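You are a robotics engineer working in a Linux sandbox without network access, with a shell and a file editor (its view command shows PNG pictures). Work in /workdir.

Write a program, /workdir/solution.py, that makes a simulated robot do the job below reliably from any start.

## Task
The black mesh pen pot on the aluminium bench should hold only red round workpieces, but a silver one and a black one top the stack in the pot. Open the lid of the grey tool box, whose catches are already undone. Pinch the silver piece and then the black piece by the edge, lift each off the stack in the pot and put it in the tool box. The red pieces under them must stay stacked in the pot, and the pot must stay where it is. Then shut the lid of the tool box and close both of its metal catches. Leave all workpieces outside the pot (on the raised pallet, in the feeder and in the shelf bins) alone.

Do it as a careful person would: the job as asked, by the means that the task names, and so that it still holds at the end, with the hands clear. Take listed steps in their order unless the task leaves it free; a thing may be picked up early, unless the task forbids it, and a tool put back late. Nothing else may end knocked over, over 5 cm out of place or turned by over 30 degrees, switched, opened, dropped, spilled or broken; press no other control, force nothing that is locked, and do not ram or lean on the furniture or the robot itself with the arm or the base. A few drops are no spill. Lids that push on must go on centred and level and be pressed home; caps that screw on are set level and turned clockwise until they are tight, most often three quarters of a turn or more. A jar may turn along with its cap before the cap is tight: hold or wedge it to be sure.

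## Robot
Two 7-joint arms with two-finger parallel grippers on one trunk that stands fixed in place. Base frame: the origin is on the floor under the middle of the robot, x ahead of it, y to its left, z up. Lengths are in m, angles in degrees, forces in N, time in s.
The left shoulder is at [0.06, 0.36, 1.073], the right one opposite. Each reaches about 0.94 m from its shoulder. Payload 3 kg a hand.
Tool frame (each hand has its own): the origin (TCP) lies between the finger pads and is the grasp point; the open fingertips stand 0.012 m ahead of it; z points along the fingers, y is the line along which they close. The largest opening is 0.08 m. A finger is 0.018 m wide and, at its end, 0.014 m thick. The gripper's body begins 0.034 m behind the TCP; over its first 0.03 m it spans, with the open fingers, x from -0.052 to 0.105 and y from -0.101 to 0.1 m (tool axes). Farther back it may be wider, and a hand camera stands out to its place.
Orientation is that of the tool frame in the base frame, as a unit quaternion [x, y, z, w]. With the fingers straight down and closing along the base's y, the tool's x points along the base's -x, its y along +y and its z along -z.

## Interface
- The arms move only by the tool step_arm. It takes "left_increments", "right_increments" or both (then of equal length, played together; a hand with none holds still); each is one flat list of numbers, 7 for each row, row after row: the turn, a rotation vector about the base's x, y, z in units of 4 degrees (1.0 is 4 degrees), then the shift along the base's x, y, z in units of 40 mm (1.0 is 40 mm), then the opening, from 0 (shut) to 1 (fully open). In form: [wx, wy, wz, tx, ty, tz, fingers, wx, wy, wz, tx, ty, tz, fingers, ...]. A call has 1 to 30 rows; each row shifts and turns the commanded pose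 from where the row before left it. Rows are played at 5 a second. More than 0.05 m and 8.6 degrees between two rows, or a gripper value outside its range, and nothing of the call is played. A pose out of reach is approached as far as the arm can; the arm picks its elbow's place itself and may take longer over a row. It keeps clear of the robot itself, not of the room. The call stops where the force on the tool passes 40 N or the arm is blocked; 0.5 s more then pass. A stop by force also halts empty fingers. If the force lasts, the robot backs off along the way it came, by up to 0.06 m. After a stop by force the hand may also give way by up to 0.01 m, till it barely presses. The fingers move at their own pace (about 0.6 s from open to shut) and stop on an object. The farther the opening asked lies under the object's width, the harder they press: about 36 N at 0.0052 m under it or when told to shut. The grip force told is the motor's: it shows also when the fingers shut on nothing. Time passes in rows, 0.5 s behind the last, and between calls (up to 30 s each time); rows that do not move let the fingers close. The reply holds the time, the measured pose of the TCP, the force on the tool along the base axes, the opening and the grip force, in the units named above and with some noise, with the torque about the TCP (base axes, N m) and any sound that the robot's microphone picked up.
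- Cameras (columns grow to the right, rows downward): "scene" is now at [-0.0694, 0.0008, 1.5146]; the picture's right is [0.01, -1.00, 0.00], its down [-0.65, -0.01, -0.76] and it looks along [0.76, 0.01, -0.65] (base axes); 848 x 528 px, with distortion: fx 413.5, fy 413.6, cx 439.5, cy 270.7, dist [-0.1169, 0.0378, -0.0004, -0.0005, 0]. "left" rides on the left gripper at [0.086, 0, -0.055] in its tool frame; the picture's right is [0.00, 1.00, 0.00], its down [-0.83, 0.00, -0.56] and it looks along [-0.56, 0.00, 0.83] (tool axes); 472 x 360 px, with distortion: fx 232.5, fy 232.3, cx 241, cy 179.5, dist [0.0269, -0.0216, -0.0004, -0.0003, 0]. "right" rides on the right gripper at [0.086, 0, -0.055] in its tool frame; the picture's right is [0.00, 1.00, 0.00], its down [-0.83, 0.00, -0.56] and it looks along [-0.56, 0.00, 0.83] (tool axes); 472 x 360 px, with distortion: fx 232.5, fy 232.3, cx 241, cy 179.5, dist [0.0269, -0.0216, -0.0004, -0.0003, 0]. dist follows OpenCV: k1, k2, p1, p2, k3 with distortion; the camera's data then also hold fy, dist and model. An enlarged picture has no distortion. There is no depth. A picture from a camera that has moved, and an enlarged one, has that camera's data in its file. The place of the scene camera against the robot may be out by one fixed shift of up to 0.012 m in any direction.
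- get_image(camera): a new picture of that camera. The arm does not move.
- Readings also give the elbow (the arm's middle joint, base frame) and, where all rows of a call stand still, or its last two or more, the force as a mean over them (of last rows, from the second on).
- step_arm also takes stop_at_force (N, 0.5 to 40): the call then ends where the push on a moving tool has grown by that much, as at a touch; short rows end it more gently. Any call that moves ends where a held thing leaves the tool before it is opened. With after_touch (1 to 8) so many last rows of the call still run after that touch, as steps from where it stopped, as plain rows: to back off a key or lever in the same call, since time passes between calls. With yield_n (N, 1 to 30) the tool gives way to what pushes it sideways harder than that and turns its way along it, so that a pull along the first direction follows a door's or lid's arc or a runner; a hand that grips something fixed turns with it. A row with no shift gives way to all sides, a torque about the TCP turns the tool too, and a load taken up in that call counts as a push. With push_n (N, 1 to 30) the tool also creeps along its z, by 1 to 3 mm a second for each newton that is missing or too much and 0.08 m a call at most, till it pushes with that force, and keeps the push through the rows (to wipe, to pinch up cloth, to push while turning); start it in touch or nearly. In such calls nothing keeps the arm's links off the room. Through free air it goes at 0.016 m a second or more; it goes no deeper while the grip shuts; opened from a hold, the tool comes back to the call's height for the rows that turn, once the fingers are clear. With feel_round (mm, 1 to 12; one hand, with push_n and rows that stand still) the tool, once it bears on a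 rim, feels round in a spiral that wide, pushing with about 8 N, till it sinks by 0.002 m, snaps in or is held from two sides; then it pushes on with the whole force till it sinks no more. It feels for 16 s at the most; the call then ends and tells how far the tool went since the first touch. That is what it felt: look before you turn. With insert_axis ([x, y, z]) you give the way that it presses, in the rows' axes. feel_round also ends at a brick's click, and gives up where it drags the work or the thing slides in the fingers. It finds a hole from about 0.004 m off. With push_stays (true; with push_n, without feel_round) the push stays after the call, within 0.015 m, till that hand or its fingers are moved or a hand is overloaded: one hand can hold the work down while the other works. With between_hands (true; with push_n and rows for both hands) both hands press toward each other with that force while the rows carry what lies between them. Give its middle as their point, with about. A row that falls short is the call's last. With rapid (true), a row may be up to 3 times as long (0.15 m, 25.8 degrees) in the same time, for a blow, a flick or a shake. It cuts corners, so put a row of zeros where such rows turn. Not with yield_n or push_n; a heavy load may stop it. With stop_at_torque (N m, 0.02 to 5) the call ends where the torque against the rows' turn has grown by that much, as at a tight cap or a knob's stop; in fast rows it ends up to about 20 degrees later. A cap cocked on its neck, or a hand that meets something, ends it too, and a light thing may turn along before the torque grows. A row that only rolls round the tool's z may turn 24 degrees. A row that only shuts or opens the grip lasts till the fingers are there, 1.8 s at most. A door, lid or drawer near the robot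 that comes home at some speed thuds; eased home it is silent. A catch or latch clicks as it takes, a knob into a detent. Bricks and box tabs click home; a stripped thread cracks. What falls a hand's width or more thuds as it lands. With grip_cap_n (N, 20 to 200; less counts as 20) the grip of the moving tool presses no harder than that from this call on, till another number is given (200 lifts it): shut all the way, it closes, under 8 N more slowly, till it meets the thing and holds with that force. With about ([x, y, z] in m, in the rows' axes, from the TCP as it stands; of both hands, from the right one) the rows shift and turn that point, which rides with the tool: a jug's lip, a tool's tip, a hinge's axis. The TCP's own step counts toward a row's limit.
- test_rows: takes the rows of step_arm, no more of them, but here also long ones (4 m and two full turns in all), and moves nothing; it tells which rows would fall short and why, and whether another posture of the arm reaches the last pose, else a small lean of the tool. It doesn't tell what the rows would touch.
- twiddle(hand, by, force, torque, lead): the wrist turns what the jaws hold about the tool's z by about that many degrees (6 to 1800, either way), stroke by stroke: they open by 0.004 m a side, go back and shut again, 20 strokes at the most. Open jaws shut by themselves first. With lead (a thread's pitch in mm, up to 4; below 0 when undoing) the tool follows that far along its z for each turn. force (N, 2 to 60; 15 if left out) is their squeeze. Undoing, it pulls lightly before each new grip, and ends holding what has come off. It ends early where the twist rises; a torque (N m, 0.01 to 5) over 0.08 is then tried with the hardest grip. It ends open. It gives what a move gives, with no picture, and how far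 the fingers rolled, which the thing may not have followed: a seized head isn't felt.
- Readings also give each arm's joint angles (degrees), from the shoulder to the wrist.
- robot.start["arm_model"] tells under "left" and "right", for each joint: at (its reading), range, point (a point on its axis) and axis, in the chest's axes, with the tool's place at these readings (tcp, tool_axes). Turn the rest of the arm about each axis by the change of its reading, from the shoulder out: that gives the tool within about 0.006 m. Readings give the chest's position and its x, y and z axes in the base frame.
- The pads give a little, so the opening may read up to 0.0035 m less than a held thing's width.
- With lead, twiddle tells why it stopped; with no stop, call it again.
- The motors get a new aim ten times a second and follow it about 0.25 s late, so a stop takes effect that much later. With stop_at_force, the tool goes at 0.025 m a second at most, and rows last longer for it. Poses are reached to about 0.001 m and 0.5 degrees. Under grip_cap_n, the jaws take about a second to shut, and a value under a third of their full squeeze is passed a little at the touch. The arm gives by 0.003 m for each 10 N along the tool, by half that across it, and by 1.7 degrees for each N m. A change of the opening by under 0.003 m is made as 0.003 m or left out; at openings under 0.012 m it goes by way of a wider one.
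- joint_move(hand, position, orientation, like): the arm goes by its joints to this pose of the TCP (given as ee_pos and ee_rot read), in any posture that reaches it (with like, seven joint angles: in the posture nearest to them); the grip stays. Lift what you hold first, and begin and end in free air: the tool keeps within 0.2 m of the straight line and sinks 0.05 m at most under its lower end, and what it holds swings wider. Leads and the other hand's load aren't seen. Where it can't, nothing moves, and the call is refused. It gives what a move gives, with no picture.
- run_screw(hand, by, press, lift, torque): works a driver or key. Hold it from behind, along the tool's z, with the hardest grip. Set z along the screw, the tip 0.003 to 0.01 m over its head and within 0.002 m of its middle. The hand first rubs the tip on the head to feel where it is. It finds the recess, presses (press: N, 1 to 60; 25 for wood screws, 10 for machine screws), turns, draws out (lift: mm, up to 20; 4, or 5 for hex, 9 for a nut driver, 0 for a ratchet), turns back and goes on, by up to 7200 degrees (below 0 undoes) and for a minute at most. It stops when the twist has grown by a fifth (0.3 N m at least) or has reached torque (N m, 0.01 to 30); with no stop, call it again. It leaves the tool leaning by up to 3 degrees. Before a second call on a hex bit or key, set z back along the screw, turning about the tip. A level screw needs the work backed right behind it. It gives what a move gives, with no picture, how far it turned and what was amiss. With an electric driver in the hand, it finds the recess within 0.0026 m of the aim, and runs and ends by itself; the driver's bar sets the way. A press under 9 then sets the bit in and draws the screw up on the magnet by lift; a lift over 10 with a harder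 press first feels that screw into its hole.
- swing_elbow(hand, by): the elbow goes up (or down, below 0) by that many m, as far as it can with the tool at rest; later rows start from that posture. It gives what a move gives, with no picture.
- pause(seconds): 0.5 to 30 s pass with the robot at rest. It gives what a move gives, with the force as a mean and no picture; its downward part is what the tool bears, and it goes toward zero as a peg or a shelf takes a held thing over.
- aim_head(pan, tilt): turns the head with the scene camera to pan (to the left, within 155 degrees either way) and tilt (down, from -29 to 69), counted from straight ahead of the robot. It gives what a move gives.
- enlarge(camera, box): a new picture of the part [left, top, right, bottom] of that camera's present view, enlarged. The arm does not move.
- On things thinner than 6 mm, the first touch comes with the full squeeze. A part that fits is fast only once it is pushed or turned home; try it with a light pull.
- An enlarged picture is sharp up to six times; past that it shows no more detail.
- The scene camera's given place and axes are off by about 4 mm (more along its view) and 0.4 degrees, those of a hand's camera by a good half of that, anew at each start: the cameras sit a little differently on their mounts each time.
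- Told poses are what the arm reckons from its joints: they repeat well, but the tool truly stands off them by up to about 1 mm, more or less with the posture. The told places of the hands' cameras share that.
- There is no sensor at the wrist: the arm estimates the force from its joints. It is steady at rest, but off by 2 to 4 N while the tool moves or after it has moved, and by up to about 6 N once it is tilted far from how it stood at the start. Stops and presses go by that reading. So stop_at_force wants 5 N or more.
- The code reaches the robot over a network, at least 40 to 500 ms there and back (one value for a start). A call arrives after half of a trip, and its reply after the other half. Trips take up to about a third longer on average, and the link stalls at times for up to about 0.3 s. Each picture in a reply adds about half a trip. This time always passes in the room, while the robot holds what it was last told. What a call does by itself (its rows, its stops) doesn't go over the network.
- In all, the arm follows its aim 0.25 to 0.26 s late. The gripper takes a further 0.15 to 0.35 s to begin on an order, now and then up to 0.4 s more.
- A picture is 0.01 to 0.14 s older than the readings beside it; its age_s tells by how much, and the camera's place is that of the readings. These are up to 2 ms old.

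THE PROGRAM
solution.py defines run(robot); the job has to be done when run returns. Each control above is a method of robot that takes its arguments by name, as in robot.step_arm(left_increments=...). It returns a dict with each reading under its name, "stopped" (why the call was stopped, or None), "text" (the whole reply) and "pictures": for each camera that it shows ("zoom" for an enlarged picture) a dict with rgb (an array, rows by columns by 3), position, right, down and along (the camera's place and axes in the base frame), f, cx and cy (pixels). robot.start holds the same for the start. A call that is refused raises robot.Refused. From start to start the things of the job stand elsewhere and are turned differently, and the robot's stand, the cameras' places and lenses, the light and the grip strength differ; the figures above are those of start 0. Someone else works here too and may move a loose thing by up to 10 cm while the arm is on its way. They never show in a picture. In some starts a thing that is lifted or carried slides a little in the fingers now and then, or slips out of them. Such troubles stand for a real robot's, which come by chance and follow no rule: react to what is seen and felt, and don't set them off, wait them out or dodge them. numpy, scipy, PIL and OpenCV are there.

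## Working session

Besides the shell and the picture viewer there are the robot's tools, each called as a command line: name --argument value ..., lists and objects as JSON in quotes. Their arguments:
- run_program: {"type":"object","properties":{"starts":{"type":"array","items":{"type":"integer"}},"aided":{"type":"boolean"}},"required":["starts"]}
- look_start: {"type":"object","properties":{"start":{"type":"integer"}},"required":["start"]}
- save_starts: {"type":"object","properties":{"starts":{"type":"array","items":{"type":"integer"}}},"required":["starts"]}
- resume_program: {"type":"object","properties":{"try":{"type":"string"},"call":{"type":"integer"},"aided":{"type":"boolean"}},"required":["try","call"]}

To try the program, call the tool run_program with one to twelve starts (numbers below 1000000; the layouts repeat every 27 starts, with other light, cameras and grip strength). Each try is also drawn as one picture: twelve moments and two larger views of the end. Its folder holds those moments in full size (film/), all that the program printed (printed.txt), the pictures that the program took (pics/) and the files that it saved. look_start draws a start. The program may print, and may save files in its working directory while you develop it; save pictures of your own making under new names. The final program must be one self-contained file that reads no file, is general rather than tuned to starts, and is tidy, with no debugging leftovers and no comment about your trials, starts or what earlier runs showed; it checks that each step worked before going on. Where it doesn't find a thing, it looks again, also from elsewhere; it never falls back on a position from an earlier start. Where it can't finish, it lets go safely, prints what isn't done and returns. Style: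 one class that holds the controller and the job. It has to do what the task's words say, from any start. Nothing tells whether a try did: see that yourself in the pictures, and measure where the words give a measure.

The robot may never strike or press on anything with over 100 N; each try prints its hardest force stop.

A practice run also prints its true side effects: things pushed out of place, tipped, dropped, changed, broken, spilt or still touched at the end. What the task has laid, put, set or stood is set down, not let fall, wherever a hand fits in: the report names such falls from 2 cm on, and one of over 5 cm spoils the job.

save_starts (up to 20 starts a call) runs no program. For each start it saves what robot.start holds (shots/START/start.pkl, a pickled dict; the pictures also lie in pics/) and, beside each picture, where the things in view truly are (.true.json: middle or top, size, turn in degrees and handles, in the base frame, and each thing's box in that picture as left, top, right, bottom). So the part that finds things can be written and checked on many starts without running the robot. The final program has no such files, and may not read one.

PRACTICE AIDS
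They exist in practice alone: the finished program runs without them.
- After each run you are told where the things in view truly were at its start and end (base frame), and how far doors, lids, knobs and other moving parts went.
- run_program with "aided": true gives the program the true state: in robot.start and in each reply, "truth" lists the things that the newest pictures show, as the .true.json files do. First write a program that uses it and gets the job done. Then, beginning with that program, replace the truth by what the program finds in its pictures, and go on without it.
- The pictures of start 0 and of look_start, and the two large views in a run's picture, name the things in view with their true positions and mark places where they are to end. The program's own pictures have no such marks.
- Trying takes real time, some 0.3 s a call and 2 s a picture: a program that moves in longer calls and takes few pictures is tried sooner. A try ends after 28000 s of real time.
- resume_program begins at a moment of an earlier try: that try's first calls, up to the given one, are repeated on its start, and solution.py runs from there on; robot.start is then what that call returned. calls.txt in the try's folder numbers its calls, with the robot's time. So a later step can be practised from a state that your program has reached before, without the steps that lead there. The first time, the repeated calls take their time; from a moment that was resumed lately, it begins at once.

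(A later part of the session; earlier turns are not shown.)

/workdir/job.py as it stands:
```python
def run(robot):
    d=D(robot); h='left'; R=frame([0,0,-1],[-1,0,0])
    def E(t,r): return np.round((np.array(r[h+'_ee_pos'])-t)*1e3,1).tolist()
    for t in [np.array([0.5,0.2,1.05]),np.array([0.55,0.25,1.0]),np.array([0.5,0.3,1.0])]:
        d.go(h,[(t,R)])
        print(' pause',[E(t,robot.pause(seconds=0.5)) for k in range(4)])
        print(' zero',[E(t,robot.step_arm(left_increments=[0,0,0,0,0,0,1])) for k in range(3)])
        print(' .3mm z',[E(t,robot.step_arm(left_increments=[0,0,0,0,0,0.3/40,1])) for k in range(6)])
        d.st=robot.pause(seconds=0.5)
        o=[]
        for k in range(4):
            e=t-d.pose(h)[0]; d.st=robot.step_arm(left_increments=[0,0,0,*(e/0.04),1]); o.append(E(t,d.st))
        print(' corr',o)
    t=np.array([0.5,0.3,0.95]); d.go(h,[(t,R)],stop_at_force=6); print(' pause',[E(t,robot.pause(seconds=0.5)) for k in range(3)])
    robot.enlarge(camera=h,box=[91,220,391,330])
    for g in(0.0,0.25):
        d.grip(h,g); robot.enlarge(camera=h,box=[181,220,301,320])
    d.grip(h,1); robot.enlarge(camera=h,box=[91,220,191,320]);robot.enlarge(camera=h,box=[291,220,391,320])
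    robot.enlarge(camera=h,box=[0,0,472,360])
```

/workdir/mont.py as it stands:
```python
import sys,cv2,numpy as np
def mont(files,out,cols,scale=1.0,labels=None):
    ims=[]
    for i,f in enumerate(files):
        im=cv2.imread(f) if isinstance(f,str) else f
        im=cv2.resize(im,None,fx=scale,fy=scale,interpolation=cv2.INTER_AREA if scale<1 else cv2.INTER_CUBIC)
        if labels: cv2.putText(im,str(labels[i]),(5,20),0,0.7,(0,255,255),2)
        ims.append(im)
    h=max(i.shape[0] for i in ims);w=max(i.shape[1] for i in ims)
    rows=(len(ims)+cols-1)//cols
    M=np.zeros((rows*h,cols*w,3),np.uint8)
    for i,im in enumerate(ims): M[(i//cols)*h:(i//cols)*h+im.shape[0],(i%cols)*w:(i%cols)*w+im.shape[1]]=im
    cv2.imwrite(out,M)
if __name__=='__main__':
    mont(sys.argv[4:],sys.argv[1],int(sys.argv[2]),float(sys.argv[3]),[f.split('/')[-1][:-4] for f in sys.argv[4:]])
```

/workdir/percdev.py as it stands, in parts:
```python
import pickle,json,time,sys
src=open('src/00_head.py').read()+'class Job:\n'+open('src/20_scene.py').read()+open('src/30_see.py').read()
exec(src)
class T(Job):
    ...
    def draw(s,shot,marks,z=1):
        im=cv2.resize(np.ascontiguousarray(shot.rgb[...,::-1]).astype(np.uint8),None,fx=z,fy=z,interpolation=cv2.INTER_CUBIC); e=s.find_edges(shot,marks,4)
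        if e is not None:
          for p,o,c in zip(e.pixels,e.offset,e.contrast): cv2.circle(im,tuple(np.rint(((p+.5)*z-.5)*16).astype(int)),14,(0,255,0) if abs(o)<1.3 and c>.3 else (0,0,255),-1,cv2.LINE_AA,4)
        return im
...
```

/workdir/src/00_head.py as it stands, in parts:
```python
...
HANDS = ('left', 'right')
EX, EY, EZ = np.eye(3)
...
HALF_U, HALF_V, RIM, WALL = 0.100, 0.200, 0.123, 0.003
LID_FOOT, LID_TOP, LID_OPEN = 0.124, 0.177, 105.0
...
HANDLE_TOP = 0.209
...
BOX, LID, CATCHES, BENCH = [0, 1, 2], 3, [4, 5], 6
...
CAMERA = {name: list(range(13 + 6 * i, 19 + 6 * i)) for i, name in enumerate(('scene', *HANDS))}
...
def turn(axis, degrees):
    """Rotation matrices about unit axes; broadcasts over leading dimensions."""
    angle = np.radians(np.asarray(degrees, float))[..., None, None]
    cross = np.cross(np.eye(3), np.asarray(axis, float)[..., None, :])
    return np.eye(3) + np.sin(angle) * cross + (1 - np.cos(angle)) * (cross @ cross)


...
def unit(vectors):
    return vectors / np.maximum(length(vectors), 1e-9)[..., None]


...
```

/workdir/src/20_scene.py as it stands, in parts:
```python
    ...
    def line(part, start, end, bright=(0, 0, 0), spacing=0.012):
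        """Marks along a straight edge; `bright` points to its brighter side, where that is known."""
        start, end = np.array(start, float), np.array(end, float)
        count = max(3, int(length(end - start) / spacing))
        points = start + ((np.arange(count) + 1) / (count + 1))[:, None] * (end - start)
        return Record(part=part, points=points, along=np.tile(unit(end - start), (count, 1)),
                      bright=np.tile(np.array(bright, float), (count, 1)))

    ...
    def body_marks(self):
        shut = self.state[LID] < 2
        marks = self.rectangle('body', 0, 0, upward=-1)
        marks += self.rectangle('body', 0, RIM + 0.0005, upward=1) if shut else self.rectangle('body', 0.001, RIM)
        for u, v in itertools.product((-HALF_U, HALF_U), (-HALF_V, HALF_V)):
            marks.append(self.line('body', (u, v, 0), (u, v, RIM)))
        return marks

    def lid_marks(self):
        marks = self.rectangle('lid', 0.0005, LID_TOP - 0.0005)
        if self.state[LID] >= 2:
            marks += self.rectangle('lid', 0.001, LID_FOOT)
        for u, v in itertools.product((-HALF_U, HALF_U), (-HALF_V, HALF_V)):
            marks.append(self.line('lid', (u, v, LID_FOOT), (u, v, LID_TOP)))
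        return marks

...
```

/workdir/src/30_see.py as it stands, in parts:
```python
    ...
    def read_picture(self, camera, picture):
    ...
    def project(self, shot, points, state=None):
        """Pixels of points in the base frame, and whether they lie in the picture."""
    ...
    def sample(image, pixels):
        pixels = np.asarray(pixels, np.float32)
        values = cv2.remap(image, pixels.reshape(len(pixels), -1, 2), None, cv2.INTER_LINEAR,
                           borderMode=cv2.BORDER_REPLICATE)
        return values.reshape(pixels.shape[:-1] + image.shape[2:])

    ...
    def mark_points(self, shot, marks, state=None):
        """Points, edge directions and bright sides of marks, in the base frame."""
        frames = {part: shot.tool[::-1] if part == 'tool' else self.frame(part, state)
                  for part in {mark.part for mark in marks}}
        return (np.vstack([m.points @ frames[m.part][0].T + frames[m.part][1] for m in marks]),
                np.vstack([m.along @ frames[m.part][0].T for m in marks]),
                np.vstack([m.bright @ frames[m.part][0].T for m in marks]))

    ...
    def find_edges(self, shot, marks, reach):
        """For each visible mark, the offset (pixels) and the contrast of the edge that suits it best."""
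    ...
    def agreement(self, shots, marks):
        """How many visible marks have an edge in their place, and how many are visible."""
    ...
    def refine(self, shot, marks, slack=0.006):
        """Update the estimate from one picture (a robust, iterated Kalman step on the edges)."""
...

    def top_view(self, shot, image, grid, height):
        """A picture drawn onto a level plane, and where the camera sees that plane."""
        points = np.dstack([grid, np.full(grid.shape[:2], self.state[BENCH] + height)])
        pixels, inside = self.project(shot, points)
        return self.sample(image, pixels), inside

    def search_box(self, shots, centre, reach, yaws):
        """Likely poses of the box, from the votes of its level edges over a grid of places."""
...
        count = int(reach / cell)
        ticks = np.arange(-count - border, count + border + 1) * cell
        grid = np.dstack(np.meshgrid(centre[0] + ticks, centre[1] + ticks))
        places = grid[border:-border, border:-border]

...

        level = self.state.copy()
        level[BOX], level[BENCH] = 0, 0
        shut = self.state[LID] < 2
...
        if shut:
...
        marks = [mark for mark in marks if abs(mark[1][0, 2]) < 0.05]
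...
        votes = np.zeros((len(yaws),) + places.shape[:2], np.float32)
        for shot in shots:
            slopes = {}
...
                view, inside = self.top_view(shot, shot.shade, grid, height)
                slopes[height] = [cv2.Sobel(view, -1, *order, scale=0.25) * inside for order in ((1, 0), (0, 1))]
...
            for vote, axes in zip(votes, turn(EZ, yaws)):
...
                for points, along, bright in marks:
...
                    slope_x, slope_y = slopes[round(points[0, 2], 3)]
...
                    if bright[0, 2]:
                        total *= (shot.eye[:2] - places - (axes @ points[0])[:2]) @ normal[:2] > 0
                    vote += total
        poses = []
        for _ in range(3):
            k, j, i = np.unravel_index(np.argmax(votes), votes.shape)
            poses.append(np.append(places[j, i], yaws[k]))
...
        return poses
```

```bash
cd /workdir; ls src; python3 - <<'E'
import re
s=open('src/30_see.py').read()
a=s.index("    def search_box")
s=s[:a]+'''    def search_box(self, shots, centre, reach, yaws):
        """Likely poses of the box, from the votes of its level edges over a grid of places."""
        cell, border = 0.005, 66
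        count = int(reach / cell)
        ticks = np.arange(-count - border, count + border + 1) * cell
        grid = np.dstack(np.meshgrid(centre[0] + ticks, centre[1] + ticks))
        places = grid[border:-border, border:-border]

        def gather(image, points):
            cells = np.rint(points[:, :2] / cell).astype(int) + border
            return sum(image[j:j + 2 * count + 1, i:i + 2 * count + 1] for i, j in cells)

        level = self.state.copy()
        level[BOX], level[BENCH] = 0, 0
        shut = self.state[LID] < 2
        marks = self.body_marks() + self.lid_marks()
        if shut:
            marks += [self.line('lid', (0.007 * side, -0.07, HANDLE_TOP - 0.006), (0.007 * side, 0.07, HANDLE_TOP - 0.006),
                                side * EX, spacing=0.006) for side in (-1, 1)]
        marks = [self.mark_points(None, [mark], level) for mark in marks]
        marks = [mark for mark in marks if abs(mark[1][0, 2]) < 0.05]
        plain_height = LID_TOP if shut else RIM
        plain = np.array([(u, v, 0) for u in (-0.075, -0.05, 0.05, 0.075) for v in np.linspace(-0.17, 0.17, 9)])
        votes = np.zeros((len(yaws),) + places.shape[:2], np.float32)
        for shot in shots:
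            slopes = {}
            for height in {round(points[0, 2], 3) for points, _, _ in marks} | {plain_height}:
                view, inside = self.top_view(shot, shot.shade, grid, height)
                slopes[height] = [cv2.Sobel(view, -1, *order, scale=0.25) * inside for order in ((1, 0), (0, 1))]
            rough = cv2.blur(np.minimum(np.hypot(*slopes[plain_height]) / np.float32(0.1), 1), (3, 3))
            for vote, axes in zip(votes, turn(EZ, yaws)):
                vote -= (2.0 if shut else 0.5) * gather(rough, plain @ axes.T)
                for points, along, bright in marks:
                    tangent, normal = np.float32(axes @ along[0]), np.float32(axes @ np.cross(along[0], EZ))
                    slope_x, slope_y = slopes[round(points[0, 2], 3)]
                    across = normal[0] * slope_x + normal[1] * slope_y
                    side = float(np.sign((axes @ bright[0]) @ normal - bright[0, 2]))
                    edge = side * across / 2 if side else np.abs(across)
                    edge = np.clip(10 * (edge - np.abs(tangent[0] * slope_x + tangent[1] * slope_y)), 0, 1)
                    total = gather(cv2.dilate(edge, np.ones((3, 3))), points[::2] @ axes.T)
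                    if bright[0, 2]:
                        total *= (shot.eye[:2] - places - (axes @ points[0])[:2]) @ normal[:2] > 0
                    vote += total
        poses = []
        for _ in range(3):
            k, j, i = np.unravel_index(np.argmax(votes), votes.shape)
            poses.append(np.append(places[j, i], yaws[k]))
            votes[np.abs((yaws - yaws[k] + 90) % 180 - 90) < 10, max(j - 5, 0):j + 6, max(i - 5, 0):i + 6] = -1e9
        return poses

'''
open('src/30_see.py','w').write(s)
E
python3 percdev.py | awk '{print}' | cut -c1-100
```

```text
00_head.py
20_scene.py
30_see.py
0 1.1 1.6 [-9.  -7.   1.5] [-0.3 -0.9 -0.2] 0.7773 0.81 666.0
1 0.9 1.3 [-7.   4.   1.7] [0.1 2.6 0.2] 0.7807 0.89 372.0
2 0.8 1.3 [-5.   6.   1.8] [-3.7  1.3 -0.2] 0.7791 0.87 594.0
3 0.8 1.2 [ 6.   1.  -0.6] [ 1.8 -1.7  0. ] 0.7814 0.83 630.0
4 0.9 1.3 [-4.   4.  -3.4] [ 0.4 -2.1 -0.1] 0.781 0.85 425.0
5 0.9 1.4 [7.  4.  1.1] [9.  1.  0.1] 0.7803 0.8 547.0
6 0.9 1.3 [10.  -7.  -0.1] [ 1.2 -2.8  0.1] 0.7824 0.84 420.0
7 0.9 1.4 [2.  2.  0.7] [ 0.9 -0.4 -0.2] 0.7805 0.86 452.0
8 0.8 1.3 [  7.  -12.   -0.5] [-1.  -5.   0.1] 0.7797 0.89 389.0
9 0.9 1.4 [ 2.   4.  -1.1] [-3.4 -1.4  0.1] 0.7824 0.84 572.0
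10 0.9 1.4 [ 4.  14.   0.3] [ 0.4  5.3 -0. ] 0.7799 0.83 544.0
11 0.9 1.4 [10.   8.  -0.3] [ 3.4 -0.4  0.4] 0.7797 0.84 522.0
12 0.9 1.3 [-10.    7.    1.4] [-2.5 -0.  -0.1] 0.7834 0.9 635.0
13 0.8 1.3 [-5.  -9.   0.7] [-2.1 -3.5 -0.1] 0.7815 0.9 596.0
14 0.8 1.3 [10.   1.   1.1] [-1.1  0.6  0. ] 0.7813 0.84 618.0
15 0.8 1.2 [ -1.  -12.   -1.2] [-6.7  0.4  0.1] 0.7839 0.87 569.0
16 0.7 1.2 [ 5.   8.  -2.4] [-2.1 -0.5  0.1] 0.7816 0.87 433.0
17 0.8 1.3 [-2. -2.  4.] [-1.4 -2.8 -0.3] 0.7804 0.87 465.0
18 0.8 1.3 [2.  6.  1.7] [-2.3 -0.7 -0.1] 0.7802 0.79 643.0
19 0.8 1.2 [-2.   1.   1.6] [-1.8  1.7  0. ] 0.7809 0.89 585.0
20 0.8 1.3 [10.  -9.  -1.3] [ 3.6 -2.1 -0.1] 0.7789 0.81 683.0
21 0.8 1.3 [-2.   7.  -0.2] [ 1.4 -0.1  0. ] 0.779 0.81 789.0
22 0.8 1.2 [-3.   2.  -4.4] [-1.5 -1.  -0.2] 0.7805 0.82 655.0
23 0.9 1.3 [21.  -2.   1.5] [ 1.7  0.1 -0.4] 0.7809 0.81 590.0
24 0.8 1.3 [-5.   4.   1.3] [2.8 1.3 0.3] 0.782 0.85 566.0
25 0.8 1.3 [ 1.  -3.   0.4] [ 1.5  0.7 -0.2] 0.7803 0.81 589.0
26 0.9 1.4 [ -3.  -14.   -0.2] [-1.8 -6.  -0.1] 0.7801 0.86 465.0
```

```bash
cd /workdir; cat > fing.py <<'E'
from percdev import *
from mont import mont
def marks(j,p,w=0.08):
    out=[]
    for s in(-1,1):
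        y=lambda d:s*(w/2+d)
        out+=[j.line('tool',(0.0088,y(p[0]),-0.005),(0.0088,y(p[1]),0.011),(0,s,0),0.0015),
              j.line('tool',(0.008,y(p[2]),-0.006),(-0.008,y(p[3]),-0.006),(0,s,0),0.0015),
              j.line('tool',(0.0088,y(0.001),p[4]),(0.0088,y(0.008),p[4]),(0,0,1),0.0015),
              j.line('tool',(-0.0088,y(0.001),p[5]),(-0.0088,y(0.007),p[5]),(0,0,-1),0.0015)]
    return out
D=[pickle.load(open(f'shots/{s}/start.pkl','rb')) for s in range(27)]
p=np.array([0.0085,0.0085,0.0075,0.0075,0.012,-0.006])
for it in range(5):
    E=[];A=[];b=[];ims=[];Q=[]
    for d in D:
        j=T(d)
        for h in HANDS:
            sh=j.read_picture(h,d['pictures'][h]); m=marks(j,p,d[h+'_width']); j.refine(sh,m,0.004); E.append(j.state[CAMERA[h]].copy())
            a,n=j.agreement([sh],m); Q.append(a/n)
            if it==4: ims.append(j.draw(sh,m,3)[660:960,270:1170])
    E=np.array(E); mean=E.mean(0)
    for i,d in enumerate(D):
        j=T(d)
        for k,h in enumerate(HANDS):
            sh=j.read_picture(h,d['pictures'][h]); m=marks(j,p,d[h+'_width']); j.state[CAMERA[h]]=E[2*i+k]; e=j.find_edges(sh,m,2.5)
            j.state[CAMERA[h]]-=mean
            f=lambda p:((j.project(sh,j.mark_points(sh,marks(j,p,d[h+'_width']))[0][e.index])[0]-e.pixels)*e.normal).sum(-1)
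            w=e.contrast*(abs(e.offset)<1.5); A.append(np.array([(f(p+1e-5*q)-f(p))/1e-5 for q in np.eye(6)]).T*w[:,None]); b.append((e.offset-f(p))*w)
    dp=np.linalg.lstsq(np.vstack(A),np.concatenate(b),rcond=None)[0]; p=p+dp
    print(np.round(p*1e3,2),'mean',np.round(mean[:3]*1e3,2),'sd',np.round(E.std(0)[:3]*1e3,2),'max',np.round(abs(E[:,:3]).max(0)*1e3,1),'q',np.round(np.sort(Q)[[0,1,2,27]],2))
o=np.argsort(Q); mont([ims[i] for i in [*o[:4],o[20],o[40]]],'v/m.png',2,0.9)
E
python3 fing.py
```

```text
[ 8.9   8.61  7.04  7.08 12.89 -5.14] mean [ 0.21  0.62 -0.11] sd [1.35 1.55 2.28] max [3.4 3.9 5.1] q [0.51 0.52 0.54 0.83]
[ 8.93  8.63  6.95  6.99 13.16 -4.98] mean [ 0.32  0.12 -0.03] sd [1.35 1.54 2.34] max [3.4 3.4 5.1] q [0.47 0.51 0.57 0.83]
[ 8.88  8.58  6.95  6.99 13.23 -5.  ] mean [ 0.27 -0.03 -0.01] sd [1.3  1.49 2.3 ] max [3.4 3.4 5. ] q [0.48 0.48 0.51 0.83]
[ 8.84  8.53  6.92  6.95 13.38 -4.99] mean [ 0.23 -0.01 -0.05] sd [1.35 1.48 2.36] max [3.4 3.4 5. ] q [0.49 0.51 0.56 0.83]
[ 8.84  8.53  6.84  6.88 13.52 -4.91] mean [ 0.23  0.06 -0.04] sd [1.35 1.52 2.28] max [3.4 3.4 4.9] q [0.49 0.49 0.51 0.83]
```

View /workdir/v/m.png

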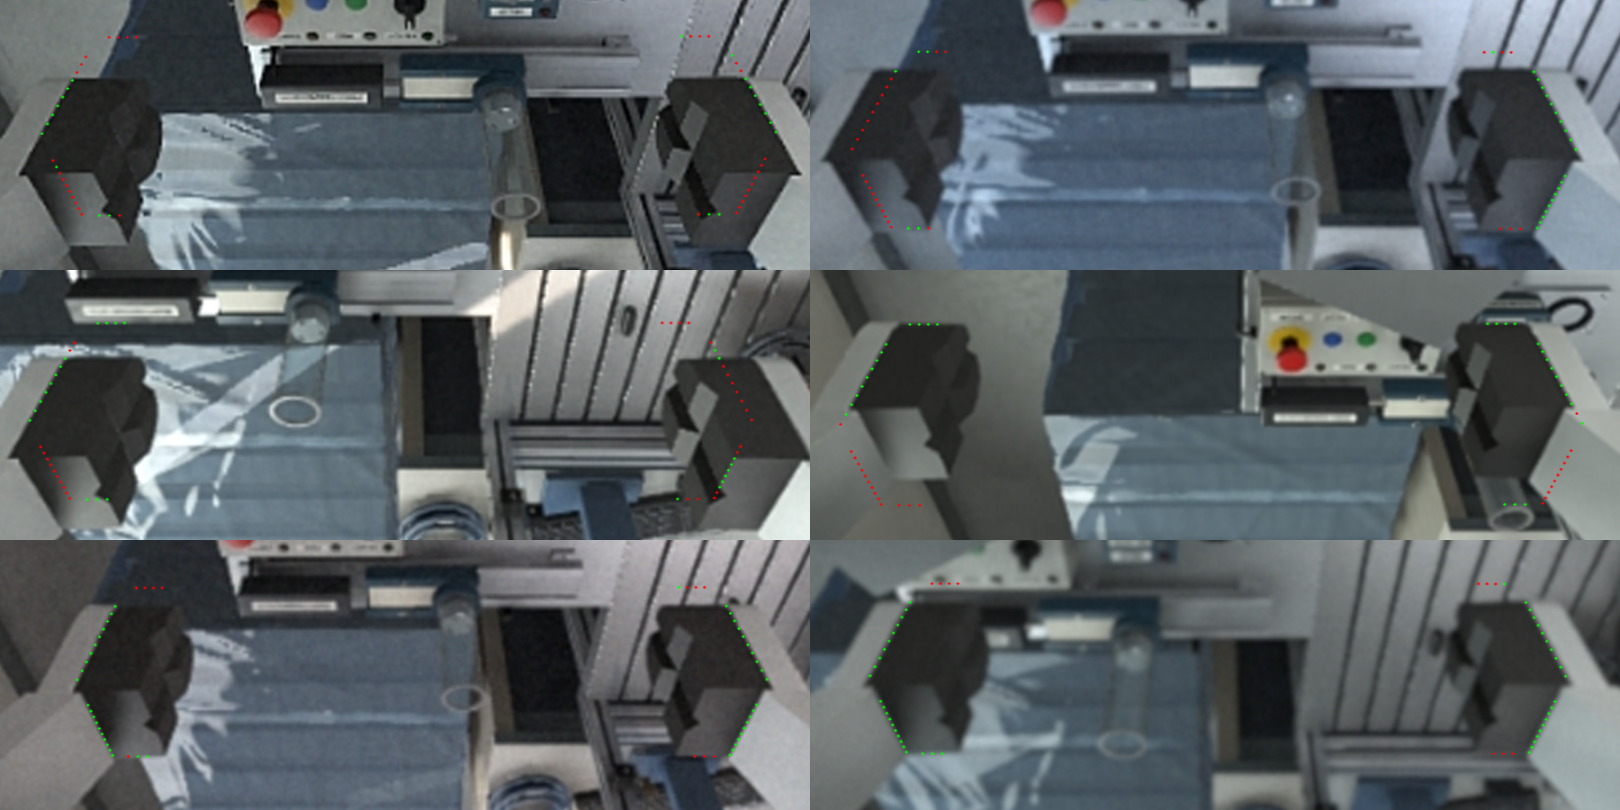

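```bash
cd /workdir; python3 - <<'E'
s=open('src/30_see.py').read()
a=s.index("    def top_view")
s=s[:a]+'''    def scan(self, shot, marks, shifts, blur):
        """How well the marks meet edges in a picture when they are moved by each of the shifts."""
        points, along, bright = self.mark_points(shot, marks)
        points = points + shifts[:, None]
        pixels, inside = self.project(shot, points)
        normal = unit(self.project(shot, points + 0.001 * along)[0] - pixels) @ [[0, 1], [-1, 0]]
        side = np.sign(((self.project(shot, points + 0.001 * bright)[0] - pixels) * normal).sum(-1))
        shade = cv2.GaussianBlur(shot.shade, (0, 0), blur)
        slopes = np.dstack([cv2.Sobel(shade, -1, *order, scale=blur / 4) for order in ((1, 0), (0, 1))])
        across = (self.sample(slopes, pixels) * normal).sum(-1)
        return (np.tanh(4 * np.where(side == 0, np.abs(across), side * across)) * inside).mean(1)

'''+s[a:]
open('src/30_see.py','w').write(s)
s=open('fing.py').read()
s=s.replace("j.refine(sh,m,0.004);","G=np.array(list(itertools.product(*[np.arange(-6,6.1,1.0)*1e-3]*3)))*[1,1,1.3]; j.state[CAMERA[h][:3]]=-G[np.argmax(j.scan(sh,m,G@sh.axes,1.0))]; j.refine(sh,m,0.001);")
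s=s.replace("p=np.array([0.0085,0.0085,0.0075,0.0075,0.012,-0.006])","p=np.array([0.0088,0.0085,0.007,0.007,0.010,-0.0055])").replace("range(5)","range(4)").replace("it==4","it==3")
open('fing.py','w').write(s)
E
python3 fing.py
```

```text
[ 9.35  9.03  7.35  7.4   9.85 -5.2 ] mean [0.47 0.43 0.78] sd [1.56 1.36 2.63] max [3.6 3.5 6.5] q [0.86 0.88 0.89 0.94]
[ 9.34  9.06  7.35  7.39  9.79 -5.04] mean [0.48 0.   0.01] sd [1.57 1.36 2.65] max [3.7 3.4 5.8] q [0.86 0.88 0.89 0.94]
[ 9.34  9.06  7.35  7.39  9.78 -5.  ] mean [0.48 0.01 0.01] sd [1.58 1.36 2.65] max [3.7 3.4 5.8] q [0.87 0.88 0.88 0.95]
[ 9.34  9.06  7.35  7.39  9.78 -4.99] mean [0.48 0.01 0.01] sd [1.58 1.36 2.65] max [3.7 3.4 5.8] q [0.87 0.88 0.88 0.95]
```

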